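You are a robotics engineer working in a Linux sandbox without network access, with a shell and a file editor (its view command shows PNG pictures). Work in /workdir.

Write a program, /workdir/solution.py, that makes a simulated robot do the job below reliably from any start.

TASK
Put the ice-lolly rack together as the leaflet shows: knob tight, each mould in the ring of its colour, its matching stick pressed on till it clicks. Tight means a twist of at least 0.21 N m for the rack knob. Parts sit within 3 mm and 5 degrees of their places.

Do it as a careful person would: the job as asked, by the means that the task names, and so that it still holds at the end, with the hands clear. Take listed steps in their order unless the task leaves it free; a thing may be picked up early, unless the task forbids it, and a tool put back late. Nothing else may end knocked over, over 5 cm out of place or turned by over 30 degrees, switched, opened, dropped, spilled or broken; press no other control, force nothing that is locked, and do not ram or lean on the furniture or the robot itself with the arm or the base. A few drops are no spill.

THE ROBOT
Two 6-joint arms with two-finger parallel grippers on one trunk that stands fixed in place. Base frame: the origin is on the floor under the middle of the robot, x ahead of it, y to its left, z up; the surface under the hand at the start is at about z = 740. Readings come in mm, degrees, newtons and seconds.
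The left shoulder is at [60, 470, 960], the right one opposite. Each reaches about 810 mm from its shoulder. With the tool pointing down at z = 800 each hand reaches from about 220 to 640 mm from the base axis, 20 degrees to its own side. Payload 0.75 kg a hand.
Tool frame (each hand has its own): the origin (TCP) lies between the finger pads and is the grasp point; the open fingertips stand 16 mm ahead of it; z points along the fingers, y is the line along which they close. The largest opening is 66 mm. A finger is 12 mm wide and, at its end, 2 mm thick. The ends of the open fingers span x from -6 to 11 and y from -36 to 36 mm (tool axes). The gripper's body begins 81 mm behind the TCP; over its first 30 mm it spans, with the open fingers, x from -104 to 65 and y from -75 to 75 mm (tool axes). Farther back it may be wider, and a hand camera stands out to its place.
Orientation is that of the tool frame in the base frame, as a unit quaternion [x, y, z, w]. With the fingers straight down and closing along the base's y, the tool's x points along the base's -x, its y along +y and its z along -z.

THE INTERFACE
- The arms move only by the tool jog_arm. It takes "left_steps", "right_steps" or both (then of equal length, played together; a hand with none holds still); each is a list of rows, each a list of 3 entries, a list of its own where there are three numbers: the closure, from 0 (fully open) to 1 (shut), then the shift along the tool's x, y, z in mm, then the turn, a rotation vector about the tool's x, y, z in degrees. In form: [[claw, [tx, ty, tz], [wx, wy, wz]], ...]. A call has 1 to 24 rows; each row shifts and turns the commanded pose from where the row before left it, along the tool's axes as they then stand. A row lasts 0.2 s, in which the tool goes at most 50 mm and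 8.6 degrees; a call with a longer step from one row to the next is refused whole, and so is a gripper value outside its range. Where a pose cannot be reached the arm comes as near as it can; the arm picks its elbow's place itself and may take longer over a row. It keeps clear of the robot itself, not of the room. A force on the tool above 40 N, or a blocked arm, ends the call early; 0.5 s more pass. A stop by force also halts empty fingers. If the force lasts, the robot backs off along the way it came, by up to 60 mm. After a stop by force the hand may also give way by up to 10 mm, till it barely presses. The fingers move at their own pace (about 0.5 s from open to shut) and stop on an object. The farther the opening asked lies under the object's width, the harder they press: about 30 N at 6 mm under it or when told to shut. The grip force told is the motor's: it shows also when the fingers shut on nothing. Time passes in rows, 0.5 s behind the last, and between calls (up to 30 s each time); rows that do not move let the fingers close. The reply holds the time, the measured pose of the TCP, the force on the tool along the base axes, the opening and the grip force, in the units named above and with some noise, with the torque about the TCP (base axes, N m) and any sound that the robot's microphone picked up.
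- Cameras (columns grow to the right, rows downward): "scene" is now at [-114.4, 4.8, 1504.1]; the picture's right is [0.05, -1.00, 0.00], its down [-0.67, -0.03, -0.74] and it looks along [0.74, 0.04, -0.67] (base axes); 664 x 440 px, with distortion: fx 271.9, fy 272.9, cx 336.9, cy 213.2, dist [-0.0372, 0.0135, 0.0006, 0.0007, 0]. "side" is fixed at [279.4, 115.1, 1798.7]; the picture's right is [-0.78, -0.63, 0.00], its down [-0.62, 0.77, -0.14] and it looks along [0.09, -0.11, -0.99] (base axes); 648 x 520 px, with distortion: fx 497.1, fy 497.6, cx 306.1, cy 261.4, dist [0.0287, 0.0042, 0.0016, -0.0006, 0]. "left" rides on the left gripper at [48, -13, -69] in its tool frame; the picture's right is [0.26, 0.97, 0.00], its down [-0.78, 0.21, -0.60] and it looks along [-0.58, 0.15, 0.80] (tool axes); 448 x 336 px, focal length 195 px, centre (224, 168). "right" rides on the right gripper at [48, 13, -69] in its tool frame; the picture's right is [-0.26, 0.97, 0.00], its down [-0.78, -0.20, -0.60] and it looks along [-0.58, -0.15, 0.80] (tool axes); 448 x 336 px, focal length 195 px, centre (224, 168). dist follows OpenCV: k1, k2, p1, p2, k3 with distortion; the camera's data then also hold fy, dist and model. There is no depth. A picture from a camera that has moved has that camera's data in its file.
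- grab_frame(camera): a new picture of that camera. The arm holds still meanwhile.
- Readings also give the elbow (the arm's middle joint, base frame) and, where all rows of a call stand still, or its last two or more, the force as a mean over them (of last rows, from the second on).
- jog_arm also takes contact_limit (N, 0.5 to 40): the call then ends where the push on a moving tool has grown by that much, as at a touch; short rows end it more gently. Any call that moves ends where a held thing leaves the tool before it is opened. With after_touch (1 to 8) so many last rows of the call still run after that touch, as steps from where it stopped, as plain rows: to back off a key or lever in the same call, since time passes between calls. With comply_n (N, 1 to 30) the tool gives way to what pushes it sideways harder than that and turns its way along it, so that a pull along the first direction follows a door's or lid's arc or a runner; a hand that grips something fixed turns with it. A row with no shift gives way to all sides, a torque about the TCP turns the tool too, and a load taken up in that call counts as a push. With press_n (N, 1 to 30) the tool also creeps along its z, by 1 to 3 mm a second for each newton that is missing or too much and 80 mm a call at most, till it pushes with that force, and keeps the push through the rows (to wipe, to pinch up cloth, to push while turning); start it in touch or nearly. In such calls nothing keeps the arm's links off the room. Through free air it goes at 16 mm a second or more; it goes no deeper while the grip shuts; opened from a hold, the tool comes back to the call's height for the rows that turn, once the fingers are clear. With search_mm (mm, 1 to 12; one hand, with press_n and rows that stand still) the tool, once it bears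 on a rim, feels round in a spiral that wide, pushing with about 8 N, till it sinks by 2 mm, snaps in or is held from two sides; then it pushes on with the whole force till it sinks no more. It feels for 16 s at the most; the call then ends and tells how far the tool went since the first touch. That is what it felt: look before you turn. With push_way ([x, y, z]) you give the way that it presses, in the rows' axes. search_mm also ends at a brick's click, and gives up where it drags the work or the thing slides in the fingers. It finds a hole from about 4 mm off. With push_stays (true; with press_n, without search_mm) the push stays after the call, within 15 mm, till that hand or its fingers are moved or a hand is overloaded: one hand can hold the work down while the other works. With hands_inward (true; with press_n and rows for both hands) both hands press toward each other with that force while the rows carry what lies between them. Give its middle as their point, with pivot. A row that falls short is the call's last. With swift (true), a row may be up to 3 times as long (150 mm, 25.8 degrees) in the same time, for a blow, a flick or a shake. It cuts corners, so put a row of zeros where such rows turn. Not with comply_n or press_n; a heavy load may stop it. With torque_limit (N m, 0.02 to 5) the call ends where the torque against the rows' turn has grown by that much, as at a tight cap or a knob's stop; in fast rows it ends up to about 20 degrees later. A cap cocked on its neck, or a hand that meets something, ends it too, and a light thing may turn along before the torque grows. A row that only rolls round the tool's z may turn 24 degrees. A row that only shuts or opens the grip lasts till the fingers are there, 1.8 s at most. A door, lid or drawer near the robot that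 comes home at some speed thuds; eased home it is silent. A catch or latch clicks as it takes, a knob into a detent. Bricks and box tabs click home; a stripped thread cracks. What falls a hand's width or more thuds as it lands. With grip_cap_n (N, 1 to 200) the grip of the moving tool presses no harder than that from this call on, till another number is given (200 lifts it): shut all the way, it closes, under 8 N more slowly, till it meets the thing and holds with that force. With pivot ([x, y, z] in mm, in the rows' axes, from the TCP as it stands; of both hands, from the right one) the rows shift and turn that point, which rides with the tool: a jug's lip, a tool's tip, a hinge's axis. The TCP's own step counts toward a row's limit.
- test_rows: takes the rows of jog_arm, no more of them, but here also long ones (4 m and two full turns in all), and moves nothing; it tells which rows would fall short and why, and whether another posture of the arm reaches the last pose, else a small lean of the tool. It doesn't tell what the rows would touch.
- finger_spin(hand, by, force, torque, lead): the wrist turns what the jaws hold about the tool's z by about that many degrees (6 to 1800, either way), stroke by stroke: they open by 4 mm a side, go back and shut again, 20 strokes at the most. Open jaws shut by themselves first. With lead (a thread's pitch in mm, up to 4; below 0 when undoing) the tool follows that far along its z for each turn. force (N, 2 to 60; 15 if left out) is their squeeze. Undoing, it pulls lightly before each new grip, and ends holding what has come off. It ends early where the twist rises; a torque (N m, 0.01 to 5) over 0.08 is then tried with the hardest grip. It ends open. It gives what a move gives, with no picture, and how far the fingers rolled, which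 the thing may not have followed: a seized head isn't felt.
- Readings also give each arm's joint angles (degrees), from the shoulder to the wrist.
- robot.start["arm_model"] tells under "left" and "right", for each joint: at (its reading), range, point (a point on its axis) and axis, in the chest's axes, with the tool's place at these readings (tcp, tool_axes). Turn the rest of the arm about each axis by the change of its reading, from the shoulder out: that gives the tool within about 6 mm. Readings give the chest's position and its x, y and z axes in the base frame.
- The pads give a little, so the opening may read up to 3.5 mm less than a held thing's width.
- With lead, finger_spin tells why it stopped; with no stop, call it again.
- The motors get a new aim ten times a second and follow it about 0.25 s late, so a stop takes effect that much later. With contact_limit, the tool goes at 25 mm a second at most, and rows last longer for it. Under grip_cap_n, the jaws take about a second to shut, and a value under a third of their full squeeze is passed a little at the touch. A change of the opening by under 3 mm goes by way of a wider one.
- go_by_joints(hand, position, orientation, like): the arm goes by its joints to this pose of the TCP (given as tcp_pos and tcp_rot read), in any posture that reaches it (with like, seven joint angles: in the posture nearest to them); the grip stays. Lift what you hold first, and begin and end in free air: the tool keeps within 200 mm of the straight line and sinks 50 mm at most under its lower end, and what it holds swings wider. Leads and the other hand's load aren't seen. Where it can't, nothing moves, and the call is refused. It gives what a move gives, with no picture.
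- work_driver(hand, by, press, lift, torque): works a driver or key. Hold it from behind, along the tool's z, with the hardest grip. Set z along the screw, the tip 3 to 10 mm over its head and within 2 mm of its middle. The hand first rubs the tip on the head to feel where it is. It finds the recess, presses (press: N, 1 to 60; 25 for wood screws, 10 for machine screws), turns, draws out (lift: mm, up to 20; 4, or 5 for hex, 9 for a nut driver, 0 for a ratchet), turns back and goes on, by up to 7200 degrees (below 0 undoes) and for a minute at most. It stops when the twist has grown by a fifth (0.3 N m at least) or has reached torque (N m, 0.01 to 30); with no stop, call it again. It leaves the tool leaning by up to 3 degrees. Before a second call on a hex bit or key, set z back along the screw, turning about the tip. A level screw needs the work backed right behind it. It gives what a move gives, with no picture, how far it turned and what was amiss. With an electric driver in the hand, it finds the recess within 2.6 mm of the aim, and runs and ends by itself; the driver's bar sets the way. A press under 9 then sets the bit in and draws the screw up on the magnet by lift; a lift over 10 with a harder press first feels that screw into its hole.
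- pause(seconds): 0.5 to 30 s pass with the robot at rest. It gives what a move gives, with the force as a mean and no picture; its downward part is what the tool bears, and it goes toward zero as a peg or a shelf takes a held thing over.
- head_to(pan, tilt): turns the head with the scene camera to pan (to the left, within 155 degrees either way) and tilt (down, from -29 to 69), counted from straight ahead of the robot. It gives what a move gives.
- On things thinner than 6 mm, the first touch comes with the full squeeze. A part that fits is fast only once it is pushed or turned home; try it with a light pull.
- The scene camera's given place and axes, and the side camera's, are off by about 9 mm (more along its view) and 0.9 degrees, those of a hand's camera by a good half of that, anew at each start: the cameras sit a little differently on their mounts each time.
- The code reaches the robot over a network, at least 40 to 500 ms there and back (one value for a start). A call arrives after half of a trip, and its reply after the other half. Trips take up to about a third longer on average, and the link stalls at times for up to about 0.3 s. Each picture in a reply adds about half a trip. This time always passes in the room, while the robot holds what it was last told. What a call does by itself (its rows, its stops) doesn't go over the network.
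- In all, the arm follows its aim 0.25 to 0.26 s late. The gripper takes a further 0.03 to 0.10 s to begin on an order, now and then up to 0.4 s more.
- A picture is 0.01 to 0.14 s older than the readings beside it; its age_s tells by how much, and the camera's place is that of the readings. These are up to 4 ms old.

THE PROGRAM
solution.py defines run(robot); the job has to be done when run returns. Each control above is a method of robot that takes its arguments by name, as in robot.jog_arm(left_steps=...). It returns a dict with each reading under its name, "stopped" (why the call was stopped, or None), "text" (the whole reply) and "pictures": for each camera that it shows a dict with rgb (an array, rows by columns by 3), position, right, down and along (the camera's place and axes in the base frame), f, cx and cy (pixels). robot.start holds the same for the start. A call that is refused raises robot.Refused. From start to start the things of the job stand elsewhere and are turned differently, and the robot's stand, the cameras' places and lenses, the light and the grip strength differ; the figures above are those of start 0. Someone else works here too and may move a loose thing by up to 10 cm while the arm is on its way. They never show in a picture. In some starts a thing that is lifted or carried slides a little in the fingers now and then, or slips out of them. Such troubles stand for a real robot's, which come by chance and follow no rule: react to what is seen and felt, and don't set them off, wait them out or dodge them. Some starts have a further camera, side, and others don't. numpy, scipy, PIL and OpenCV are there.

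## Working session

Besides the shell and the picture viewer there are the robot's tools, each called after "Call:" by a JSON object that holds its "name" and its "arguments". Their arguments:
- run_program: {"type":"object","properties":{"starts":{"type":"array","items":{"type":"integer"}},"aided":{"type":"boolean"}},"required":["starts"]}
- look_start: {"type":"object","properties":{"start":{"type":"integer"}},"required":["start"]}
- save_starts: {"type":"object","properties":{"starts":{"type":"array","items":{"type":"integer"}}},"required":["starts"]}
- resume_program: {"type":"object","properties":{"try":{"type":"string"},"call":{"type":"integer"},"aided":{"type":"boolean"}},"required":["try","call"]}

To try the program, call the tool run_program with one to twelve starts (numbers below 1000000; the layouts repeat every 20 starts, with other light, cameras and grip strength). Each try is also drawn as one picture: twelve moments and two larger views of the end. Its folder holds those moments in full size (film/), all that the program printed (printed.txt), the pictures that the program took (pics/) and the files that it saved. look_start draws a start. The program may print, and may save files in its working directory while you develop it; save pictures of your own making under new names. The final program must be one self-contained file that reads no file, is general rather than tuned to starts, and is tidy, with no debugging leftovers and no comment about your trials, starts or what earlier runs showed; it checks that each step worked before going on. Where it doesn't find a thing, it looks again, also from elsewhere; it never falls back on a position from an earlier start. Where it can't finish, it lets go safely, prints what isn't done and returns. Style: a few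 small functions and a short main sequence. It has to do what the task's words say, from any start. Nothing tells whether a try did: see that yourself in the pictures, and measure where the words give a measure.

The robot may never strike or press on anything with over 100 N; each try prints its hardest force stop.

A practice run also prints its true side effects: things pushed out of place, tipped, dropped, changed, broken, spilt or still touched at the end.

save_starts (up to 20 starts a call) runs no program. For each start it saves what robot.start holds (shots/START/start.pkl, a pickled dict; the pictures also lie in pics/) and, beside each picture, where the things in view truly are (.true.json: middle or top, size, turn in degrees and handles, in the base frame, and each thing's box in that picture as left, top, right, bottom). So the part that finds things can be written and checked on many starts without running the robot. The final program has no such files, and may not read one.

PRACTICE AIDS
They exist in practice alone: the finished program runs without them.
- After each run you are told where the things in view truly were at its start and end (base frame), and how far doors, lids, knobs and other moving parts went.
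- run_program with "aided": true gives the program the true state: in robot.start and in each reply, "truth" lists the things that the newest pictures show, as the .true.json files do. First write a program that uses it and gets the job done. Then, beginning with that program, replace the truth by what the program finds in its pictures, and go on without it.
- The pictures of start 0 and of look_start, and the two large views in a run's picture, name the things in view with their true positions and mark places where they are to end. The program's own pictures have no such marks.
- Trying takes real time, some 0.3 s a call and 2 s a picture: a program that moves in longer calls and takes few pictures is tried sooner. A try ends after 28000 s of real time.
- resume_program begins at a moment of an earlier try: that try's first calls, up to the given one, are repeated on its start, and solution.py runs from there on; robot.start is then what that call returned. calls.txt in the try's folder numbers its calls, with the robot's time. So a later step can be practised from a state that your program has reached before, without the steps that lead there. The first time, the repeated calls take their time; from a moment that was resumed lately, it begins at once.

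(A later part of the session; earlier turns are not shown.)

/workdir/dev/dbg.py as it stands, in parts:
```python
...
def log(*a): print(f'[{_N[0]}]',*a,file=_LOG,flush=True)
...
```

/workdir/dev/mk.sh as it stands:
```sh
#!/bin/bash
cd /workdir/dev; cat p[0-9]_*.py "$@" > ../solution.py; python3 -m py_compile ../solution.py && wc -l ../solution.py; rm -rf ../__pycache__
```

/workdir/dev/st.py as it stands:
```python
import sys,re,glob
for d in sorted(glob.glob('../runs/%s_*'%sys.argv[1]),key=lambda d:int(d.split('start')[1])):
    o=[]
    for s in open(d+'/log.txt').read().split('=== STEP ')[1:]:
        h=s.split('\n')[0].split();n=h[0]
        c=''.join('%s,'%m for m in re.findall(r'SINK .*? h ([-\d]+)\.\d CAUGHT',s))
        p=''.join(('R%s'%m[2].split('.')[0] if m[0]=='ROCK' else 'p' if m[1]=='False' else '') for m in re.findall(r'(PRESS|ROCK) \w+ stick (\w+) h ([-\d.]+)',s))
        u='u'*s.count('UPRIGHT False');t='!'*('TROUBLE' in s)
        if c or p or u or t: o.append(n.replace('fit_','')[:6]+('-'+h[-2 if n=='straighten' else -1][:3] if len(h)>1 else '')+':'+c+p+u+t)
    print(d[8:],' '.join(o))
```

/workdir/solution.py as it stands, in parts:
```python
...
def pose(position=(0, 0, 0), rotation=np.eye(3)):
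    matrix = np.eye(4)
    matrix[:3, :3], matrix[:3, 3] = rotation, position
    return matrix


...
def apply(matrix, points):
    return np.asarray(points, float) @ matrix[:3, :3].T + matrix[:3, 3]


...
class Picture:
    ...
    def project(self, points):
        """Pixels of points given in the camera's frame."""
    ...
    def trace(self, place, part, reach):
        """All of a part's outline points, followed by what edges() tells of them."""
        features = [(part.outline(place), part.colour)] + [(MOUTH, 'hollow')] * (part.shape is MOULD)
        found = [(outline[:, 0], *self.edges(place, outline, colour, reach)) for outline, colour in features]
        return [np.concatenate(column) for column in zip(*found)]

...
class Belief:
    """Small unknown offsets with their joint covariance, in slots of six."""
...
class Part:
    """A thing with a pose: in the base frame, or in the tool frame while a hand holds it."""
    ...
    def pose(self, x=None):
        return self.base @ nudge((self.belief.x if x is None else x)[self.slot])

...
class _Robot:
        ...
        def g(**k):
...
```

```bash
cd /workdir/dev; sed -n 760,847p ../runs/029_start103/log.txt | grep -v "fit " | cut -c1-190
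```

```text
[638] r move [264.8 -23.9 902.6]  err [ 1.1 -0.1 -0.5] [-0.2  0.2 -0.1] F [1.6, 2.5, 5.4] w 12.0 t 1153.9
[640] r move [264.3 -24.2 894.9]  err [1.1 0.1 0.3] [ 0.  -0.  -0.4] F [0.5, 2.1, 5.6] w 12.0 t 1156.6
[641] r move [264.3 -24.2 889.2]  err [ 0.3 -0.2  0.2] [-0.   0.1 -0.1] F [1.2, 2.3, 5.6] w 12.0 t 1158.2
[642] r move [264.3 -24.2 883.4]  err [ 0.4 -0.8  0. ] [ 0.1  0.  -0. ] F [0.7, 2.1, 5.7] w 12.0 t 1159.8
[643] r move [264.3 -24.2 877.4]  err [1.2 0.2 0.5] [ 0.2 -0.3 -0.1] F [0.8, 1.6, 4.4] w 12.0 t 1161.5
[644] r move [264.3 -24.2 872. ]  err [ 0.1 -0.2 -0.5] [ 0.   0.1 -0.2] F [0.8, 2.1, 4.8] w 12.0 t 1163.1
[645] r move [264.3 -24.2 865.4]  err [ 0.3 -0.   0.4] [ 0.   0.1 -0.1] F [1.3, 2.4, 5.5] w 12.0 t 1164.9
[646] r move [264.3 -24.2 864.7]  err [-0.   0.9  0.9] [ 0.4  0.2 -0.2] F [-0.8, 2.0, 0.0] w 12.0 t 1166.2
[647] r move [264.3 -24.2 864.7] push3 err [ 0.3 -0.6  0.2] [-0.1  0.  -0.1] F [-1.5, -2.2, 6.0] w 12.0 t 1167.3
[648] r move [264.3 -24.2 864.7] push6 err [ 0.1 -0.4 -1.1] [-0.1  0.1 -0.1] F [0.9, 3.8, 11.8] w 12.0 t 1168.6
[649] r move [264.3 -24.2 864.7] push9 err [-0.8 -0.7 -2.3] [-0.2  0.3 -0.1] F [-0.4, -0.6, 12.0] w 12.0 t 1169.9
[650] r move [264.3 -24.2 864.7] push12 err [-1.  -0.7 -2.6] [-0.4  0.2 -0. ] F [0.7, 4.4, 18.8] w 12.0 t 1171.0
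[651] r move [264.3 -24.2 864.7] push15 err [-1.6 -1.1 -3.3] [-0.5  0.2 -0. ] F [0.5, 1.9, 22.2] w 12.0 t 1172.2
[652] PRESS orange stick False h -0.5 yaws [174.0, 177.0]
[653] r move [268.8 -24.4 866.7] push3 err [-0.1 -2.2 -4.5] [-0.6  0.2  0.2] F [-5.3, -13.3, 0.0] w 12.0 t 1175.2
[653] ROCK orange stick 7 h 0.2
[653] TRUTH orange lolly mould [268.0, -20.0, 794.0] 177.0 5
[653] TRUTH orange lolly stick [268.0, -22.0, 833.0] 174.0 3
[654] r move [264.6 -24.  861.6] push3 err [ 0.9  0.5 -0.5] [-0.1  0.3 -0.1] F [3.1, 7.0, 14.7] w 12.0 t 1176.7
[655] r move [264.6 -24.  861.6] push6 err [-0.1  0.7 -0.7] [-0.1 -0.4  0. ] F [2.6, 7.5, 17.4] w 12.0 t 1177.9
[656] r move [264.6 -24.  861.6] push9 err [-0.3  0.4 -1. ] [-0.   0.2 -0.1] F [-3.0, -3.7, 16.1] w 12.0 t 1179.1
[657] r move [264.6 -24.  861.6] push12 err [-0.8 -0.1 -1.2] [-0.2  0.2  0. ] F [-2.2, -4.9, 17.0] w 12.0 t 1180.3
[658] r move [264.6 -24.  861.6] push15 err [-0.7  0.1 -2.1] [-0.1  0.1 -0.2] F [0.9, 3.1, 23.4] w 12.0 t 1181.5
[659] PRESS orange stick False h -2.0 yaws [174.0, 177.0]
[660] r move [264.8 -24.5 866.5]  err [-0.3  0.1 -3.4] [-0.4  0.4 -0.2] F [6.1, 15.5, -2.9] w 12.0 t 1184.3
[662] r move [264.4 -24.1 872.6]  err [ 0.4 -0.4 -1.9] [-0.2  0.2 -0.3] F [0.8, -1.1, -7.9] w 12.0 t 1187.6
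[664] r move [264.4 -24.  870.5]  err [1.3 0.9 1.7] [ 0.1 -0.2 -0.2] F [-5.1, -13.7, -1.0] w 12.0 t 1190.0
[666] r move [263.8 -24.3 866.4]  err [-0.4  0.1 -0.2] [ 0.2  0.1 -0.1] F [1.3, 2.6, 4.9] w 12.0 t 1192.6
[667] r move [263.8 -24.3 860.2]  err [ 0.2  0.1 -0.3] [ 0.3 -0.1 -0. ] F [0.5, 3.2, 5.1] w 11.7 t 1194.3
[668] r move [263.8 -24.3 859.5]  err [0.8 0.3 0.5] [-0.2 -0.1 -0.2] F [-3.8, -13.5, -0.2] w 12.0 t 1195.5
[669] r move [263.8 -24.3 859.5] push3 err [ 0.7  1.  -0. ] [ 0.1 -0.1  0.4] F [3.2, 8.3, 14.0] w 12.0 t 1196.8
[670] r move [263.8 -24.3 859.5] push6 err [ 0.6 -0.  -0.3] [ 0.   0.2 -0. ] F [1.8, 5.3, 16.0] w 12.0 t 1198.0
[671] r move [263.8 -24.3 859.5] push9 err [ 0.4 -0.1 -0.2] [-0.   0.  -0.1] F [0.8, 2.5, 17.6] w 12.0 t 1199.2
[672] r move [263.8 -24.3 859.5] push12 err [-0.2 -1.1 -0.4] [-0.3  0.   0. ] F [-1.6, -5.4, 19.2] w 12.0 t 1200.4
[673] r move [263.8 -24.3 859.5] push15 err [-0.2 -1.1 -0.4] [-0.2  0.2  0. ] F [-0.9, -2.7, 25.3] w 12.0 t 1201.6
[674] PRESS orange stick False h -0.5 yaws [-176.0, -173.0]
[675] r move [269.4 -23.6 864.3] push3 err [ 1.1 -2.1 -4.2] [-0.6  0.   0.1] F [-5.1, -13.0, -1.2] w 12.0 t 1204.7
[675] ROCK orange stick 9 h 0.3
[675] TRUTH orange lolly mould [267.0, -21.0, 794.0] -173.0 6
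[675] TRUTH orange lolly stick [269.0, -22.0, 834.0] -176.0 2
[676] r move [264.4 -24.  859.1] push3 err [-0.9  0.8 -0.3] [-0.2  0.2 -0.1] F [1.7, 6.7, 15.5] w 12.0 t 1206.3
[677] r move [264.4 -24.  859.1] push6 err [-1.   0.7 -0.4] [-0.  -0.   0.1] F [-0.8, 4.5, 16.6] w 12.0 t 1207.5
[678] r move [264.4 -24.  859.1] push9 err [-0.9  0.6 -0.4] [ 0.1  0.1 -0.1] F [-3.5, -2.7, 17.4] w 12.0 t 1208.7
[679] r move [264.4 -24.  859.1] push12 err [-0.9  0.4 -0.4] [-0.1  0.2  0. ] F [-3.4, -6.5, 20.3] w 12.0 t 1209.9
[680] r move [264.4 -24.  859.1] push15 err [-1.2  0.1 -1.5] [-0.2  0.1  0.3] F [-0.5, 2.6, 23.0] w 12.0 t 1211.1
[681] PRESS orange stick False h 1.8 yaws [-176.0, -172.0]
[682] r move [264.2 -23.2 860.8]  err [-1.3  1.4  0.4] [-0.1 -0.1  0.2] F [-4.7, -15.5, -0.5] w 12.0 t 1214.0
[684] r move [264.3 -23.2 869.1]  err [-0.9  0.6 -1.4] [-0.2  0.5  0.2] F [0.3, 1.2, -7.5] w 12.0 t 1217.3
[686] r move [264.3 -23.2 867.3]  err [0.4 0.7 1.4] [ 0.1 -0.  -0.4] F [1.0, 3.7, -0.3] w 12.0 t 1219.5
[688] r move [263.7 -23.6 862.7]  err [-1.4  0.9 -0.3] [0.3 0.3 0. ] F [0.7, 3.4, 3.9] w 12.0 t 1222.1
[689] r move [263.7 -23.6 856.4]  err [0.2 1.2 2.2] [ 0.3 -0.1 -0.1] F [-1.2, 0.2, 8.3] w 12.0 t 1223.7
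[690] r move [263.7 -23.6 856.4]  err [ 0.1 -0.2  0.5] [-0.1 -0.1  0.2] F [2.6, 5.3, 6.6] w 12.0 t 1224.8
[691] r move [263.7 -23.6 856.4] push3 err [0.4 0.2 0.3] [0.1 0.1 0. ] F [-4.9, -11.2, 7.0] w 12.0 t 1226.0
[692] r move [263.7 -23.6 856.4] push6 err [0.5 0.1 0.1] [ 0.1 -0.2 -0.4] F [-4.2, -10.2, 8.2] w 12.0 t 1227.2
[693] r move [263.7 -23.6 856.4] push9 err [-1.3 -0.5 -2.2] [-0.3  0.5  0.2] F [-2.2, -6.1, 14.8] w 12.0 t 1228.4
[694] r move [263.7 -23.6 856.4] push12 err [-1.1 -0.4 -2.3] [-0.3  0.3  0.1] F [-3.3, -6.9, 17.8] w 12.0 t 1229.6
[695] r move [263.7 -23.6 856.4] push15 err [-1.   1.1 -2.6] [ 0.1  0.3 -0.2] F [1.0, 4.4, 24.7] w 12.0 t 1230.9
[696] PRESS orange stick False h -2.1 yaws [163.0, -171.0]
[697] ! jog_arm {} ['heard: snap'] [267.7, -24.0, 859.2] F [-4.5, -12.7, -0.4] T [0.23, -0.24, 0.0] w 12.0 q6 44.7 t 1233.9
[697] r move [268.1 -24.3 861.3] push3 err [ 0.1 -1.5 -5.7] [-0.7  0.6  0.1] F [-4.5, -12.7, -0.4] w 12.0 t 1233.9
[697] ROCK orange stick 8 h -1.2
[697] TRUTH orange lolly mould [267.0, -20.0, 795.0] -170.0 2
[697] TRUTH orange lolly stick [267.0, -21.0, 830.0] 163.0 4
[697] PRESS orange stick True h -1.2 yaws [163.0, -170.0]
[698] r move [268.2 -25.8 855.6]  err [0.  0.  0.1] [ 0.   0.  -0.1] F [-2.0, -6.8, -2.3] w 12.0 t 1235.1
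[699] r grip 52.0 52.0 0.0 [267.9 -25.6 856. ]
[700] r move [267.9 -25.6 901. ]  err [ 0.3  0.5 -0.4] [-0.   0.2 -0. ] F [-0.4, -0.9, -8.7] w 52.0 t 1238.5
[700] TRUTH orange lolly mould [267.0, -19.0, 793.0] -171.0 0
[700] TRUTH orange lolly stick [267.0, -19.0, 828.0] 162.0 4
[700] === STEP straighten right orange stick
[701] UPRIGHT True orange stick [-2.7 -0.2 -0. ]
[701] TRUTH orange lolly stick [267.0, -19.0, 828.0] 162.0 4
```

```bash
cd /workdir/dev; awk '/STEP fit_plate/,/STEP start_knob/' ../runs/029_start110/log.txt | cut -c1-230 | tail -62
```

```text
[37] fit plate 0.84 d[-0.3 -0.   0.2] at[634.3 195.1 773. ][0.  0.  1.2];
[38] l move [591.6 227.2 814. ]  err [ 0.2 -0.5 -0.4] [-0.1 -0.1  0. ] F [6.8, -2.3, 4.3] w 52.4 t 63.0
[39] fit plate 0.91 d[-0.1 -0.3  0.2] at[634.6 195.1 773. ][0.  0.  1.2];
[40] l move [591.9 227.2 793. ]  err [-0.8 -0.  -0.8] [ 0.1  0.  -0. ] F [-3.5, 1.2, 3.9] w 52.4 t 64.6
[41] l move [591.9 227.2 779. ]  err [-2.2  0.6 -1.3] [ 0.3  0.6 -0.1] F [-18.4, 8.3, 3.7] w 52.4 t 65.9
[42] l grip 0 30.8 33.4 [591.9 227.2 777.4]
[43] l move [591.9 227.2 797.4]  err [ 1.9 -1.1  1.7] [-0.2 -0.7  0.1] F [18.9, -9.3, -7.0] w 30.8 t 68.5
[44] fit plate* 0.83 d[ 1.6 -0.3  0.3] at[-43.1 -33.1   7.8][   0.2 -175.3   -0.7];
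[45] l move [593.9 226.3 885. ]  err [-0.6  0.3 -2.4] [-0.1  0.3  0.1] F [-1.9, 1.1, -9.0] w 30.8 t 71.3
[47] l move [260.6   1.3 884.5]  err [ 0.1 -1.1 -0.9] [-0.  -0.2  0.2] F [-5.5, 16.4, -2.0] w 30.8 t 77.8
[48] fit plate* 0.80 d[ 0. -0.  0.] at[-43.1 -33.1   7.8][   0.1 -175.3   -0.7]; stand 0.47 d[ 0.1 -0.1 -0.2] at[303.6 -32.8 752. ][-0.  -0.  -1.1];
[49] l move [260.6   1.1 840.5]  err [ 0.5 -2.   1.2] [-0.2  0.   0.1] F [1.0, -4.2, 4.5] w 30.8 t 80.1
[50] fit plate* 0.82 d[ 0.   0.  -0.1] at[-43.1 -33.1   7.9][   0.1 -175.2   -0.7]; stand 0.37 d[ 0.   0.3 -0.3] at[303.6 -32.7 752. ][-0.  -0.  -1.1];
[51] l move [260.6   1.1 833.5]  err [ 0.9 -1.5  1. ] [-0.3 -0.1 -0.1] F [1.9, -3.5, 4.2] w 30.8 t 82.0
[52] l move [260.6   1.1 827.5]  err [ 0.8 -1.   0.5] [-0.3 -0.1 -0.1] F [1.6, -4.1, 4.8] w 30.8 t 83.1
[53] fit plate* 0.81 d[0. 0. 0.] at[-43.1 -33.1   7.9][   0.1 -175.2   -0.7]; stand 0.32 d[0.2 0.1 0.1] at[303.6 -32.7 752. ][-0.  -0.  -1.1];
[54] l move [260.7   1.1 822.6]  err [ 0.  -0.7  0.2] [-0.2 -0.   0.1] F [1.1, -4.4, 3.7] w 30.8 t 84.8
[55] l move [260.7   1.1 816.9]  err [-0.5  0.7 -0. ] [-0.2  0.1  0.1] F [2.1, -3.8, 3.8] w 30.8 t 85.8
[56] l move [260.7   1.1 811. ]  err [ 0.6 -0.1  1.5] [ 0.1 -0.1 -0.1] F [-6.1, 16.1, 2.4] w 30.8 t 87.1
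[57] l move [260.7   1.1 806.5]  err [ 0.7 -0.6  4.5] [-0.2 -0.2 -0.1] F [0.1, -2.8, 8.8] w 30.8 t 88.2
[57] SINK plate h 11.7 CAUGHT
[57] TRUTH lolly rack plate [291.0, -40.0, 804.0] -92.0 1
[57] TRUTH plate rest [627.0, 150.0, 754.0] -90.0 0
[58] l move [262.9  -0.9 820.2]  err [-0.6 -0.5 -1.5] [ 0.2  0.1 -0. ] F [-0.7, 0.0, -7.4] w 30.8 t 89.7
[59] fit plate* 0.81 d[0.  0.  0.3] at[-43.1 -33.1   7.6][   0.1 -175.6   -0.8]; stand 0.32 d[ 0.2 -0.1 -0.1] at[303.7 -32.6 752. ][-0.  -0.  -1.1];
[60] l move [260.5   1.5 813.1]  err [ 1.3 -2.6  2.4] [-0.3 -0.4 -0.2] F [4.7, -12.9, 2.0] w 30.8 t 91.6
[61] l move [260.5   1.5 810. ]  err [ 1.2 -2.5  3.8] [-0.6 -0.4 -0.1] F [3.3, -8.3, 6.7] w 30.8 t 92.9
[61] SINK plate h 15.0 CAUGHT
[61] TRUTH lolly rack plate [291.0, -42.0, 811.0] -92.0 5
[61] TRUTH plate rest [627.0, 150.0, 754.0] -90.0 0
[62] l move [260.5   4.3 823.5]  err [-1.2 -0.6 -2.8] [-0. -0. -0.] F [5.9, -17.6, -5.9] w 30.8 t 94.4
[63] fit plate* 0.84 d[-0.   0.1  1.2] at[-43.1 -33.    3.3][  0.  179.9   2. ]; stand 0.25 d[-0.1 -0.  -0.1] at[303.7 -32.5 752. ][-0.   0.  -1.1];
[64] l move [261.2   0.6 818.6]  err [-1.4  0.1  0.4] [-0.2 -0.2  0. ] F [-6.8, 17.2, -0.2] w 30.8 t 96.2
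[65] l move [261.2   0.6 813.3]  err [ 1.2 -0.7  3.8] [-0.2 -0.1  0.3] F [-8.7, 21.2, 5.2] w 30.8 t 97.2
[65] SINK plate h 18.2 CAUGHT
[65] TRUTH lolly rack plate [291.0, -41.0, 810.0] -92.0 0
[65] TRUTH plate rest [627.0, 150.0, 754.0] -90.0 0
[66] l move [259.4  -1.2 826.3]  err [-0.5 -0.5 -2.5] [0.2 0.  0. ] F [1.3, -0.8, -8.2] w 30.8 t 98.7
[67] fit plate* 0.82 d[-0.   0.1  0. ] at[-43.1 -33.    3.3][  0.1 179.9   2.1]; stand 0.34 d[ 0.   0.1 -0.1] at[303.7 -32.6 752. ][-0.  0. -1.];
[68] l move [261.7   1.7 818.5]  err [-0.2 -1.6  3.4] [-0.  -0.2 -0.1] F [3.8, -9.5, 0.3] w 30.8 t 100.5
[68] SINK plate h 23.0 CAUGHT
[68] TRUTH lolly rack plate [290.0, -41.0, 814.0] -92.0 0
[68] TRUTH plate rest [627.0, 150.0, 754.0] -90.0 0
[69] l move [264.2   1.6 831.1]  err [ 0.3  0.3 -2. ] [0.2 0.2 0.4] F [-0.6, 1.7, -9.7] w 30.8 t 102.0
[70] fit plate* 0.83 d[ 0.  0. -0.] at[-43.1 -32.9   3.3][  0.1 179.9   2.1]; stand 0.34 d[ 0.2 -0.   0.1] at[303.7 -32.5 752. ][-0.   0.  -1.1];
[71] l move [260.5   1.  822.6]  err [0.6 1.3 0.3] [0.1 0.1 0.3] F [2.6, -4.2, 4.4] w 30.8 t 103.8
[72] l move [260.5   1.  816.8]  err [ 0.1  1.1 -1.7] [0.4 0.2 0.2] F [-6.0, 14.9, 1.2] w 30.8 t 105.1
[73] l move [260.5   1.  808.7]  err [0.6 0.7 0.6] [0.3 0.1 0.2] F [2.6, -3.5, 3.8] w 30.8 t 106.4
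[74] l move [260.5   1.  803.1]  err [ 0.7  0.4 -1.3] [ 0.3 -0.   0.1] F [2.9, -4.6, 3.3] w 30.8 t 107.9
[75] l move [260.5   1.  797.1]  err [ 0.6 -0.5  3. ] [-0.1 -0.1  0.2] F [0.6, 0.5, 5.4] w 30.8 t 109.0
[75] SINK plate h 1.2 
[75] TRUTH lolly rack plate [290.0, -40.0, 793.0] -92.0 0
[75] TRUTH plate rest [627.0, 150.0, 754.0] -90.0 0
[76] fit plate* 0.83 d[0. 0. 0.] at[-43.1 -32.9   3.3][  0.1 179.9   2.1]; stand 0.23 d[-0.   0.1  0. ] at[303.7 -32.6 752. ][-0.   0.  -1.1];
[77] l move [261.    0.5 800.3]  err [-0.   0.2 -0.1] [ 0.1 -0.1  0. ] F [-3.4, 9.6, -2.0] w 30.8 t 110.4
[78] l grip 52.0 51.6 0.0 [261.    0.7 800.3]
[79] l move [261.    0.7 845.3]  err [0.7 0.5 0. ] [ 0.  -0.2 -0. ] F [-1.0, 1.6, -7.1] w 51.6 t 114.0
[80] fit plate 0.90 d[ 0.  -0.5  0.8] at[303.7 -32.6 795. ][-0.   0.  -0.9];
[80] TRUTH lolly stand [290.0, -40.0, 774.0] -92.0 0
[80] TRUTH lolly rack plate [290.0, -40.0, 792.0] -92.0 0
[80] TRUTH rack knob [627.0, 35.0, 767.0] 180.0 0
[80] === STEP start_knob
```

```bash
cd /workdir/dev; for r in 020 024 028; do python3 st.py $r | grep -o "^[0-9a-z_]* plate:[0-9,!]*"; done; awk '/STEP fit_mould purple/,/STEP fit_mould green/' ../runs/029_start115/log.txt | grep -v " move " | cut -c1-230 | head -50
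```

```text
020_start15 plate:12,
020_start20 plate:16,16,16,
024_start24 plate:17,18,18,17,
024_start32 plate:13,14,14,
028_start41 plate:18,18,15,
[208] === STEP fit_mould purple
[210] fit purple mould 0.53 d[-14.5  -7.8  -0.5] at[429.6 232.2 830. ][ 0.   0.  57.3];
[212] fit purple mould 0.72 d[-0.1  0.7  1.4] at[428.8 233.  830. ][ 0.   0.  57.3];
[214] fit purple mould 0.74 d[-0.3 -0.2  0.2] at[428.9 233.  830. ][ 0.   0.  57.3];
[217] l grip 0 32.6 32.8 [428.6 232.5 817.9]
[219] fit purple mould* 0.73 d[-0.4 -0.9 -0.3] at[ -3.7  -0.3 -11.2][-19.5  -0.2 -53.9];
[223] fit purple mould* 0.67 d[ 0.5 -0.4  0. ] at[ -3.6  -0.3 -11.1][-18.5  -0.8 -54.2]; plate 0.81 d[-0.2  1.6 -1.4] at[304.4 -25.4 795. ][ 0.   0.  -2.6];
[226] fit purple mould* 0.61 d[ 0.1 -0.2 -0. ] at[ -3.8  -0.3 -11. ][-18.7  -0.7 -54.2]; plate 0.80 d[-0.   0.1 -0.1] at[304.3 -25.3 795. ][ 0.   0.  -2.6];
[227] SINK purple mould h 50.5 CAUGHT
[227] TRUTH purple lolly mould [337.0, -94.0, 843.0] -177.0 1
[229] fit purple mould* 0.65 d[ 0.2 -0.1 -0.1] at[ -3.9  -0.3 -10.9][-18.9  -0.8 -54.1]; plate 0.81 d[ 0.  -0.2  0.1] at[304.4 -25.4 795. ][ 0.   0.  -2.6];
[232] SINK purple mould h 46.1 CAUGHT
[232] TRUTH purple lolly mould [336.0, -93.0, 839.0] -177.0 1
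[234] fit purple mould* 0.64 d[ 0.1 -0.1 -0.1] at[ -4.   -0.3 -10.7][-18.9  -0.6 -54.1]; plate 0.79 d[0.1 0.  0. ] at[304.4 -25.5 795. ][ 0.   0.  -2.6];
[243] SINK purple mould h 1.5 
[243] TRUTH purple lolly mould [336.0, -92.0, 795.0] -177.0 1
[244] fit purple mould* 0.56 d[-0. -0. -0.] at[ -4.   -0.3 -10.7][-19.2  -0.4 -54. ]; plate 0.81 d[-0.2  0.  -0.2] at[304.3 -25.5 795. ][ 0.   0.  -2.6];
[246] l grip 52.0 52.5 0.0 [343.4 -92.4 824.8]
[247] TRUTH purple lolly mould [336.0, -92.0, 793.0] -178.0 0
[247] TRUTH purple lolly stick [519.0, -310.0, 807.0] 177.0 0
[247] === STEP straighten left purple mould
[248] fit plate 0.99 d[ 0.  -0.1  0.1] at[304.3 -25.6 795. ][ 0.   0.  -2.6];
[248] fit purple mould 0.62 d[-0.6  0.9 -0. ] at[343.  -92.9 834. ][-0.1  0.4 57.3];
[248] UPRIGHT True purple mould [-0.7  0.9  0. ]
[248] TRUTH purple lolly mould [336.0, -92.0, 793.0] -178.0 0
[248] === STEP fit_mould blue
[251] fit blue mould 0.59 d[-32.6 -17.8  -0.1] at[491.8 309.4 830. ][ 0.   0.  57.3];
[253] fit blue mould 0.56 d[0.2 0.7 0.9] at[491.3 310.1 830. ][ 0.   0.  57.3];
[255] fit blue mould 0.68 d[-0.2  0.2  0.3] at[491.2 310.1 830. ][ 0.   0.  57.3];
[258] l grip 0 32.6 32.9 [491.9 309.3 816.3]
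[260] fit blue mould* 0.60 d[-0.7  0.  -0.1] at[ -3.1  -0.2 -13.3][-20.3   0.2 -53.6];
[264] fit blue mould* 0.74 d[-0.  0.  0.] at[ -3.1  -0.2 -13.3][-20.2   0.  -53.6]; plate 0.82 d[ 0.2 -0.3 -1.1] at[304.7 -25.9 795. ][ 0.  -0.  -2.6];
[267] fit blue mould* 0.62 d[ 0.4 -0.2 -0.1] at[ -3.4  -0.1 -13.1][-19.2  -0.1 -54. ]; plate 0.82 d[ 0.2 -0.1 -0.1] at[304.7 -25.9 795. ][ 0.  -0.  -2.6];
[269] SINK blue mould h 43.9 CAUGHT
[269] TRUTH blue lolly mould [340.0, -29.0, 836.0] -177.0 0
[271] fit blue mould* 0.65 d[ 0.2 -0.1 -0.1] at[ -3.6  -0.  -13. ][-18.9  -0.3 -54.1]; plate 0.81 d[ 0.1 -0.2 -0.1] at[304.8 -26.  795. ][ 0.  -0.  -2.6];
[279] SINK blue mould h 12.3 CAUGHT
[279] TRUTH blue lolly mould [339.0, -28.0, 805.0] -177.0 3
[281] fit blue mould* 0.59 d[-0.1  0.1 -0. ] at[ -3.5  -0.1 -12.9][-19.1  -0.  -54. ]; plate 0.77 d[-0.2  0.6 -0.2] at[304.7 -26.1 795. ][ 0.   0.  -2.5];
[284] SINK blue mould h 1.9 
[284] TRUTH blue lolly mould [339.0, -27.0, 795.0] -177.0 3
[285] fit blue mould* 0.43 d[0. 0. 0.] at[ -3.5  -0.1 -12.9][-19.3  -0.7 -54. ]; plate 0.77 d[-0.1  0.2 -0. ] at[304.7 -26.2 795. ][ 0.   0.  -2.5];
[287] l grip 52.0 52.5 0.1 [348.4 -29.5 822.1]
[288] TRUTH blue lolly mould [339.0, -26.0, 793.0] -175.0 0
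[288] TRUTH blue lolly stick [449.0, -307.0, 807.0] 177.0 0
[288] === STEP straighten left blue mould
[289] fit plate 0.99 d[-0.1 -0.   0.2] at[304.7 -26.1 795. ][ 0.   0.  -2.5];
[289] fit blue mould 0.66 d[-0.8  0.6 -0.1] at[346.2 -27.5 833.9][-1.  -0.1 57.3];
[289] UPRIGHT True blue mould [-0.8  0.6 -0.1]
[289] TRUTH blue lolly mould [339.0, -26.0, 793.0] -175.0 0
```

```bash
cd /workdir/dev; cat > k9.py <<'E'
import sys,glob,re,collections,numpy as np
H=collections.defaultdict(list)
for r in sys.argv[1:]:
  for d in sorted(glob.glob('../runs/%s_*'%r)):
    for s in open(d+'/log.txt').read().split('=== STEP ')[1:]:
        h=s.split('\n')[0].split();n=h[0]+(' '+h[-1] if h[0]=='straighten' else '')
        cnt=collections.Counter();late=False
        for l in s.split('\n'):
            if 'SINK' in l or 'PRESS' in l: late=True
            m=re.match(r'\[(\d+)\] fit (.*)',l)
            if not m: continue
            for p in m[2].split(';')[:-1]:
                q=re.match(r' ?(.*?) (\d\.\d\d) ',p);nm=q[1].split()[-1]
                H[n,nm,late].append((float(q[2]),d[8:].replace('start','')+':'+m[1]))
for k,v in sorted(H.items()):
    v.sort();print(k,len(v),'med %.2f'%v[len(v)//2][0],*['%.2f(%s)'%a for a in v[:4]])
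E
python3 k9.py 024 028 029
```

```text
('draw_stand_near', 'stand', False) 186 med 0.87 0.02(024_29:20) 0.03(024_38:20) 0.71(028_48:20) 0.72(024_21:16)
('fit_mould', 'mould', False) 652 med 0.73 0.17(028_48:241) 0.35(024_36:544) 0.38(024_32:417) 0.42(028_48:243)
('fit_mould', 'mould*', False) 651 med 0.69 0.38(024_21:257) 0.42(024_32:291) 0.44(024_25:253) 0.45(024_47:259)
('fit_mould', 'mould*', True) 511 med 0.65 0.42(024_47:314) 0.42(028_40:237) 0.43(029_110:294) 0.43(029_115:285)
('fit_mould', 'plate', False) 434 med 0.77 0.52(024_21:409) 0.52(028_48:397) 0.53(028_48:400) 0.57(024_21:406)
('fit_mould', 'plate', True) 511 med 0.70 0.23(028_40:337) 0.36(028_40:341) 0.41(028_44:242) 0.41(029_113:338)
('fit_plate', 'plate', False) 108 med 0.93 0.83(028_48:39) 0.84(024_30:37) 0.84(029_110:37) 0.85(024_47:37)
('fit_plate', 'plate', True) 36 med 0.91 0.83(024_29:82) 0.86(024_25:63) 0.86(024_30:62) 0.86(028_48:64)
('fit_plate', 'plate*', False) 144 med 0.87 0.76(024_47:47) 0.77(024_32:48) 0.77(028_40:44) 0.77(029_111:44)
('fit_plate', 'plate*', True) 57 med 0.88 0.81(029_110:59) 0.81(029_111:60) 0.81(029_117:59) 0.82(029_110:67)
('fit_plate', 'stand', False) 108 med 0.38 0.28(024_32:50) 0.29(029_119:53) 0.30(024_36:53) 0.30(028_42:53)
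('fit_plate', 'stand', True) 51 med 0.31 0.15(024_29:78) 0.19(024_32:72) 0.19(028_42:60) 0.19(029_117:59)
('fit_stick', 'mould', False) 432 med 0.49 0.28(028_53:597) 0.29(024_30:580) 0.29(028_48:780) 0.29(028_53:631)
('fit_stick', 'plate', False) 875 med 0.80 0.58(024_30:548) 0.60(024_30:546) 0.61(024_30:542) 0.61(024_30:544)
('fit_stick', 'plate', True) 130 med 0.85 0.63(028_55:614) 0.63(028_55:616) 0.68(028_41:774) 0.69(028_41:776)
('fit_stick', 'stick', False) 662 med 0.66 0.15(028_40:567) 0.29(028_48:581) 0.29(028_48:754) 0.29(028_48:756)
('fit_stick', 'stick*', False) 1162 med 0.75 0.21(029_103:630) 0.28(029_103:633) 0.28(029_103:652) 0.29(029_103:630)
('fit_stick', 'stick*', True) 230 med 0.62 0.17(029_103:661) 0.25(029_103:659) 0.25(029_103:661) 0.25(029_103:665)
('meet_rack', 'plate', False) 108 med 0.92 0.73(029_115:473) 0.81(028_53:401) 0.83(028_53:405) 0.83(029_101:415)
('prepare', 'fingers*', False) 144 med 0.96 0.57(029_111:11) 0.62(028_43:11) 0.71(029_103:11) 0.72(029_119:11)
('read_rings', 'plate', False) 36 med 0.96 0.91(028_48:207) 0.94(024_36:207) 0.94(028_40:209) 0.94(029_110:228)
('start_knob', 'knob', False) 111 med 0.94 0.00(029_106:70) 0.71(029_110:87) 0.75(024_46:72) 0.80(024_21:67)
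('start_knob', 'knob', True) 72 med 0.96 0.80(024_29:111) 0.83(024_29:109) 0.83(024_30:90) 0.83(024_47:91)
('start_knob', 'knob*', False) 72 med 0.64 0.36(029_110:95) 0.41(024_38:90) 0.41(024_38:93) 0.42(024_32:91)
('start_knob', 'knob*', True) 168 med 0.85 0.42(028_51:85) 0.45(024_32:98) 0.45(029_102:85) 0.47(024_38:97)
('start_knob', 'plate', False) 72 med 0.91 0.78(024_36:82) 0.83(028_53:77) 0.83(029_110:95) 0.83(029_113:80)
('start_knob', 'plate', True) 168 med 0.87 0.69(028_53:84) 0.71(024_36:85) 0.75(024_25:104) 0.76(028_48:85)
('straighten mould', 'mould', False) 216 med 0.65 0.48(024_30:354) 0.51(024_47:419) 0.52(024_21:434) 0.52(024_30:268)
('straighten mould', 'plate', False) 216 med 0.96 0.74(024_32:447) 0.77(024_21:434) 0.77(024_29:436) 0.77(024_36:612)
('straighten stick', 'plate', False) 221 med 0.86 0.69(028_53:576) 0.71(028_48:751) 0.72(024_24:909) 0.73(024_30:559)
('straighten stick', 'plate', True) 7 med 0.90 0.83(024_24:717) 0.84(024_24:741) 0.88(024_24:726) 0.90(024_24:805)
('straighten stick', 'stick', False) 227 med 0.65 0.22(024_24:769) 0.23(024_24:767) 0.27(024_24:765) 0.33(024_24:779)
('straighten stick', 'stick', True) 10 med 0.46 0.43(024_24:717) 0.43(024_24:732) 0.44(024_24:789) 0.44(024_24:805)
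('straighten stick', 'stick*', False) 2 med 0.69 0.56(024_24:784) 0.69(024_24:712)
('straighten stick', 'stick*', True) 3 med 0.47 0.30(024_24:741) 0.47(024_24:798) 0.48(024_24:726)
('tighten_knob', 'plate', False) 329 med 0.94 0.87(028_40:113) 0.87(028_48:112) 0.88(028_40:153) 0.88(028_48:122)
```

```bash
cd /workdir/dev; grep -h "^\[6[23][0-9]\] fit" ../runs/029_start103/log.txt | cut -c1-200; python3 - <<'E'
import cv2,numpy as np
fs=['029_start103/o630_0','029_start103/o639_0','029_start103/o661_0','028_start48/o581_0','028_start48/o754_0','028_start48/o780_0']
import os
ims=[cv2.imread('../runs/%s.jpg'%f) for f in fs]
ims=[i if i is not None else np.zeros((504,672,3),np.uint8) for i in ims]
cv2.imwrite('/tmp/m.png',np.vstack([np.hstack(ims[:3]),np.hstack(ims[3:])]))
E
```

```text
[621] fit orange stick 0.56 d[ -3.3 -12.7  -0.3] at[ 515.3 -348.8  852. ][-0.  -0.  57.3];
[623] fit orange stick 0.66 d[ 0.5  0.5 -1.6] at[ 516.4 -348.4  852. ][-0.  -0.  57.3];
[625] fit orange stick 0.62 d[ 0.3  0.4 -0.1] at[ 516.8 -348.3  852. ][-0.  -0.  57.3];
[630] fit orange stick* 0.21 d[0.9 0.6 0.4] at[-3.9 -0.9 -6. ][-17.2   0.4 -54.6];
[630] fit orange stick* 0.29 d[ 1.2  0.6 -0.7] at[-3.9 -1.1 -4.9][-16.6  -0.3 -54.8];
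[633] fit orange stick* 0.28 d[0.2 0.2 0. ] at[-4.1 -1.1 -4.8][-16.2  -0.2 -55. ]; plate 0.69 d[1.5 1.3 2.3] at[309.6 -27.8 794.8][ 0.   0.  -5.8];
[635] fit orange stick* 0.34 d[ 0.1  0.1 -0. ] at[-4.2 -1.  -4.7][-16.   -0.4 -55. ]; plate 0.76 d[ 0.   0.1 -0.3] at[309.6 -27.8 794.8][ 0.   0.  -5.8];
[637] fit orange stick* 0.35 d[-0.  0. -0.] at[-4.2 -1.  -4.7][-16.   -0.7 -55. ]; plate 0.74 d[-0. -0. -0.] at[309.7 -27.8 794.8][ 0.   0.  -5.7]; orange mould 0.50 d[-0.3  0.4  0. ] at[267.6 -23.1 8
[639] fit orange stick* 0.31 d[-0.  -0.  -0.1] at[-4.2 -1.1 -4.6][-16.2  -0.8 -54.9]; plate 0.74 d[-0.1  0.1  0.1] at[309.7 -27.8 794.8][ 0.   0.  -5.7]; orange mould 0.36 d[-0.2  0.2  0. ] at[267.6 -
```

View /tmp/m.png

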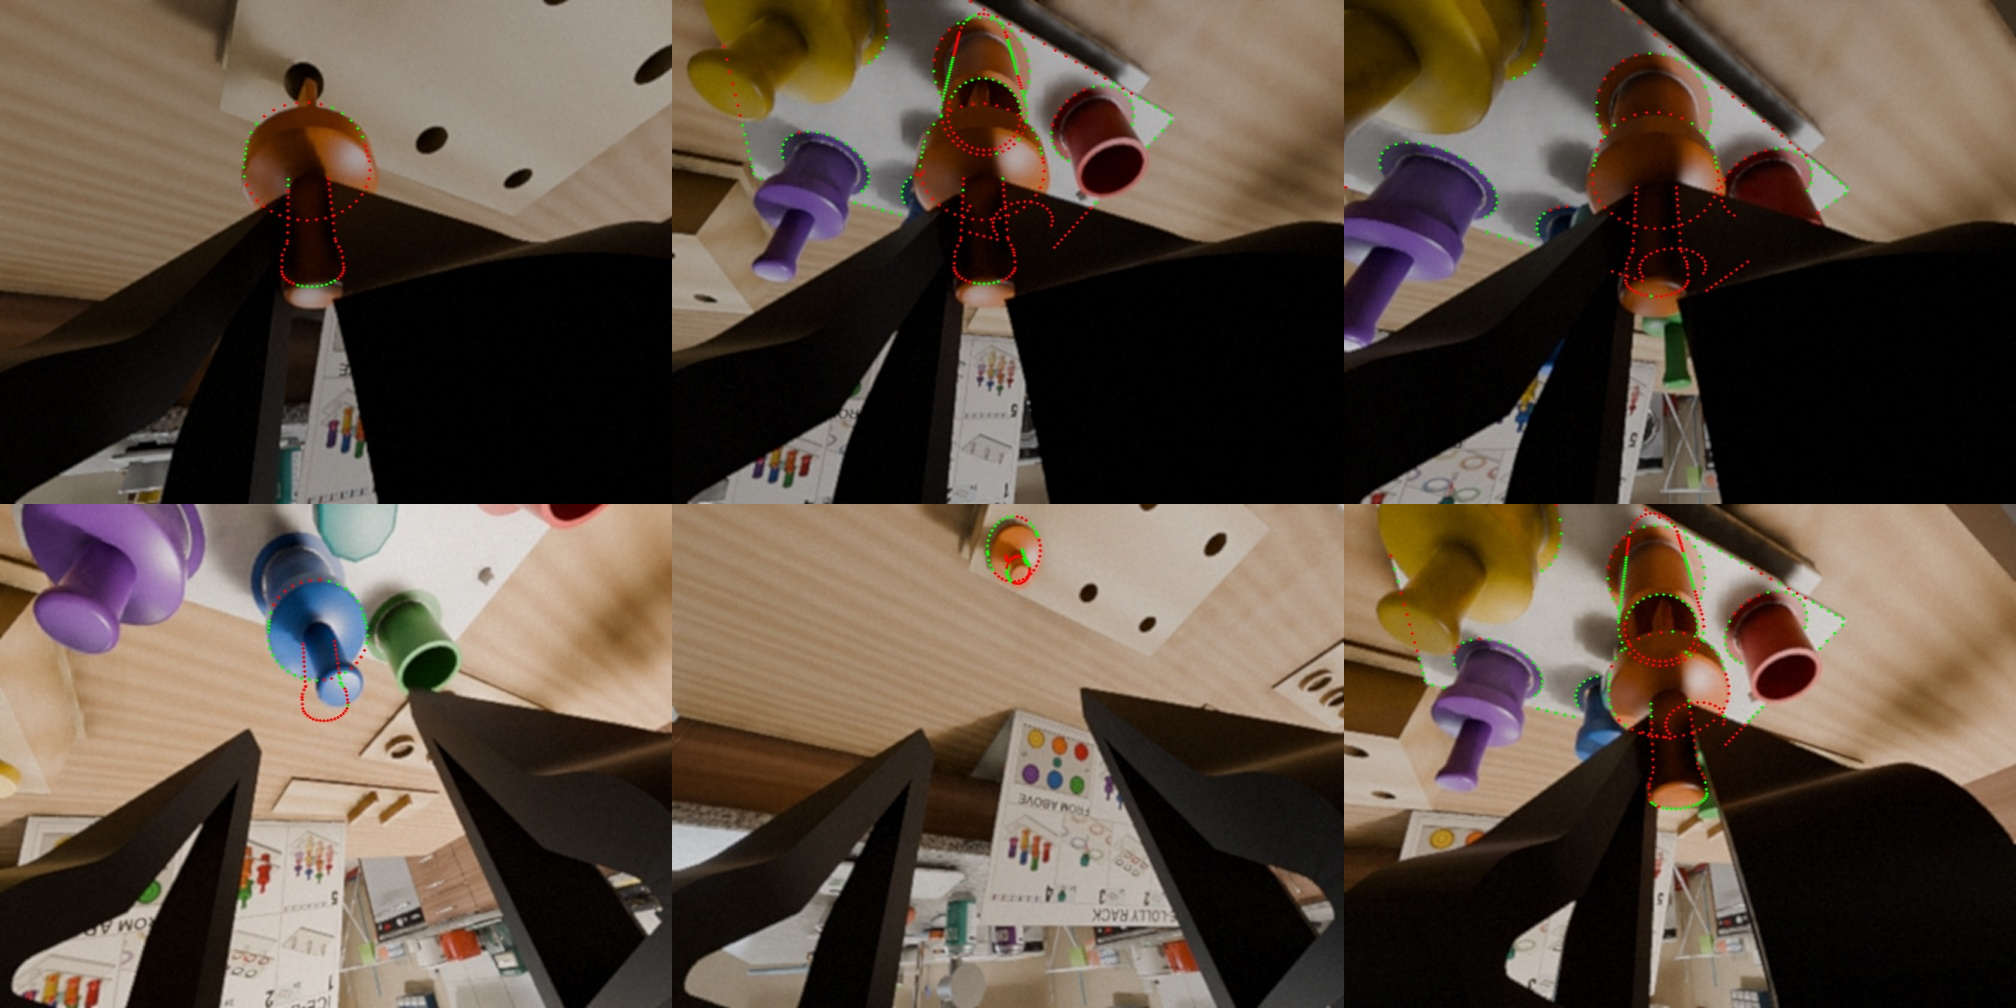

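```bash
cd /workdir/dev; cat > k10.py <<'E'
import sys,glob,re,collections,numpy as np
H=collections.defaultdict(list);Z=collections.defaultdict(list)
for r in sys.argv[1:]:
  for d in sorted(glob.glob('../runs/%s_*'%r)):
    for s in open(d+'/log.txt').read().split('=== STEP ')[1:]:
        h=s.split('\n')[0].split()
        if h[0] not in('fit_stick','fit_mould'): continue
        s=s.split('PRESS')[0].split('SINK')[0]
        k=h[0][4:]
        for held in('','*'):
            v=re.findall(r'%s %s (\d\.\d\d) d\[.*?\] at\[(.*?)\]'%(h[1],k+re.escape(held)),s)
            if v:
                H[k+held,h[1]].append((np.mean([float(a[0]) for a in v]),d[8:].replace('start','')))
                if held: Z[k].append((float(v[0][1].split()[2]),float(v[-1][1].split()[2]),h[1],d[8:]))
for k,v in sorted(H.items()):
    v.sort();print(k,len(v),'med %.2f'%v[len(v)//2][0],*['%.2f(%s)'%a for a in v[:4]])
for k,v in Z.items():
    v.sort(key=lambda a:a[1]);print(k,np.percentile([a[1] for a in v],[5,50,95]),v[:4],v[-4:])
E
python3 k10.py 024 028 029
python3 - <<'E'
import cv2,numpy as np
im=cv2.imread('/workdir/runs/029_start103/r630.png')
hsv=cv2.cvtColor(np.float32(im[...,::-1]),cv2.COLOR_RGB2HSV)
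for x in(185,207,230):
    print(x,[ (y,*[round(float(a),2) for a in hsv[y,x]*(1,1,1)]) for y in list(range(64,100,4))])
print([ (y,*[round(float(a),2) for a in hsv[y,207]]) for y in range(170,212,3)])
E
```

```text
('mould', 'blue') 36 med 0.64 0.39(028_48) 0.56(024_29) 0.58(028_40) 0.58(029_106)
('mould', 'green') 36 med 0.74 0.63(024_30) 0.64(024_47) 0.65(024_29) 0.65(028_48)
('mould', 'orange') 37 med 0.78 0.41(024_36) 0.69(024_30) 0.72(024_29) 0.72(024_21)
('mould', 'purple') 36 med 0.71 0.64(024_30) 0.65(029_113) 0.66(028_42) 0.66(029_115)
('mould', 'red') 36 med 0.67 0.54(024_32) 0.56(024_21) 0.57(024_46) 0.58(024_47)
('mould', 'yellow') 36 med 0.79 0.67(024_30) 0.68(024_29) 0.71(024_47) 0.73(028_42)
('mould*', 'blue') 36 med 0.64 0.55(024_21) 0.57(024_47) 0.58(024_25) 0.59(024_29)
('mould*', 'green') 36 med 0.70 0.63(024_29) 0.65(024_36) 0.65(024_24) 0.66(024_21)
('mould*', 'orange') 37 med 0.72 0.65(029_102) 0.66(024_22) 0.66(024_32) 0.69(024_21)
('mould*', 'purple') 36 med 0.69 0.59(024_29) 0.59(024_21) 0.62(024_32) 0.62(024_36)
('mould*', 'red') 36 med 0.67 0.59(029_104) 0.60(024_21) 0.61(024_29) 0.62(024_25)
('mould*', 'yellow') 36 med 0.72 0.63(024_21) 0.63(024_29) 0.66(024_36) 0.67(029_102)
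('stick', 'blue') 38 med 0.66 0.30(028_48) 0.59(028_42) 0.60(029_103) 0.62(028_44)
('stick', 'green') 36 med 0.68 0.61(029_103) 0.64(028_44) 0.65(028_43) 0.65(028_49)
('stick', 'orange') 36 med 0.68 0.44(028_48) 0.60(028_45) 0.61(024_46) 0.61(024_30)
('stick', 'purple') 39 med 0.68 0.46(024_24) 0.61(029_103) 0.63(028_41) 0.64(029_106)
('stick', 'red') 36 med 0.69 0.60(028_44) 0.63(024_46) 0.64(028_53) 0.64(029_103)
('stick', 'yellow') 37 med 0.63 0.27(028_40) 0.45(028_48) 0.48(029_106) 0.55(028_42)
('stick*', 'blue') 38 med 0.77 0.53(028_48) 0.67(028_41) 0.70(024_30) 0.71(028_42)
('stick*', 'green') 36 med 0.76 0.66(029_103) 0.68(028_42) 0.70(029_104) 0.70(024_46)
('stick*', 'orange') 36 med 0.70 0.29(029_103) 0.40(029_115) 0.58(028_48) 0.60(028_41)
('stick*', 'purple') 39 med 0.76 0.64(024_24) 0.68(029_103) 0.69(029_104) 0.69(024_24)
('stick*', 'red') 36 med 0.76 0.62(029_103) 0.65(028_40) 0.67(029_101) 0.70(028_49)
('stick*', 'yellow') 36 med 0.69 0.55(029_103) 0.59(029_101) 0.59(028_53) 0.60(029_102)
mould [-13.1 -11.7 -10.3] [(-14.8, -14.5, 'yellow', '029_start115'), (-14.2, -14.3, 'yellow', '024_start32'), (-14.2, -14.1, 'yellow', '029_start106'), (-13.6, -13.4, 'red', '024_start30')] [(-12.5, -9.1, 'purple', '028_start41'), (-11.5, -7.7, 'orange', '028_start55'), (-10.4, -6.6, 'orange', '024_start21'), (-11.7, -5.8, 'blue', '028_start55')]
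stick [-13.7 -12.3 -11.3] [(-15.6, -15.6, 'purple', '024_start24'), (-11.8, -15.2, 'red', '024_start32'), (-11.9, -15.2, 'yellow', '024_start46'), (-13.7, -15.0, 'green', '024_start46')] [(-10.5, -10.7, 'green', '029_start113'), (-10.5, -10.6, 'red', '024_start21'), (-10.5, -10.6, 'red', '028_start40'), (-6.0, -7.6, 'orange', '029_start103')]
185 [(64, 33.75, 0.22, 145.0), (68, 35.17, 0.2, 147.0), (72, 36.92, 0.17, 151.0), (76, 22.22, 0.78, 69.0), (80, 23.01, 1.0, 73.0), (84, 23.51, 1.0, 74.0), (88, 23.08, 1.0, 65.0), (92, 23.81, 1.0, 63.0), (96, 24.35, 1.0, 69.0)]
207 [(64, 25.16, 0.97, 96.0), (68, 24.94, 0.98, 91.0), (72, 22.86, 1.0, 84.0), (76, 22.41, 1.0, 83.0), (80, 22.86, 1.0, 84.0), (84, 26.67, 0.99, 100.0), (88, 27.77, 0.98, 123.0), (92, 27.65, 0.98, 117.0), (96, 24.3, 1.0, 79.0)]
230 [(64, 30.97, 0.21, 149.0), (68, 32.73, 0.23, 145.0), (72, 31.67, 0.25, 145.0), (76, 25.91, 0.3, 145.0), (80, 23.76, 0.95, 106.0), (84, 24.81, 1.0, 104.0), (88, 25.0, 1.0, 108.0), (92, 24.57, 0.72, 146.0), (96, 18.11, 0.35, 153.0)]
[(170, 9.68, 1.0, 31.0), (173, 12.73, 1.0, 33.0), (176, 14.55, 0.94, 35.0), (179, 15.0, 0.94, 34.0), (182, 16.55, 1.0, 29.0), (185, 16.36, 1.0, 33.0), (188, 17.37, 0.66, 58.0), (191, 15.56, 0.22, 125.0), (194, 13.64, 0.15, 149.0), (197, 12.63, 0.12, 159.0), (200, 15.56, 0.17, 161.0), (203, 16.22, 0.23, 162.0), (206, 19.2, 0.47, 53.0), (209, 30.0, 0.35, 34.0)]
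```

```bash
cd /workdir/dev; ./mk.sh >/dev/null; cat > k11.py <<'E'
import sys,pickle,cv2,numpy as np
sys.path.insert(0,'/workdir')
import solution as S
np.set_printoptions(precision=2,suppress=True,linewidth=200)
def load(run,n):
    d='../runs/'+run;R=[r for r in pickle.load(open(d+'/rec.pkl','rb')) if r['n']==n][0]
    data=dict(R['data'],rgb=cv2.imread(d+'/r%03d.png'%n)[...,::-1].copy())
    ck=max(int(f.split('ck')[-1][:3]) for f in __import__('glob').glob(d+'/ck*.pkl') if int(f.split('ck')[-1][:3])<=n)
    st=pickle.load(open(d+'/ck%03d.pkl'%ck,'rb'));cast=st['arms'][1 if 'stick' in R['parts'][0][0] else 0]['cast']
    return S.Picture(data,cast),R
if __name__=='__main__':
    pic,R=load(sys.argv[1],int(sys.argv[2]));name,col,held,p0,p1=R['parts'][0]
    part=S.Part(S.Belief(),name,col,S.STICK,0);ims=[]
    for s in range(-10,6,2):
        pl=p0@S.pose(-s*S.UP);o,e,n,g,v=pic.trace(pl,part,2);print(s,g.mean().round(2),g.sum(),v.sum(),len(g))
        im=cv2.resize(np.ascontiguousarray(pic.data['rgb'][40:230,140:280,::-1]),None,fx=3,fy=3,interpolation=cv2.INTER_CUBIC)
        for u,k in zip(pic.project(S.apply(pl,o)),g): cv2.circle(im,tuple(int(a) for a in (u-(140,40)+.5)*3),2,(0,255,0) if k else (0,0,255),-1)
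        if s in(-8,-6,-4,0): ims.append(im)
    cv2.imwrite('/tmp/m.png',np.hstack(ims))
E
python3 k11.py 029_start103 630; rm -rf ../__pycache__
```

```text
-10 0.05 5 31 92
-8 0.07 6 32 92
-6 0.11 10 40 92
-4 0.1 9 47 92
-2 0.14 13 47 92
0 0.15 14 46 92
2 0.09 8 39 92
4 0.1 9 41 92
```

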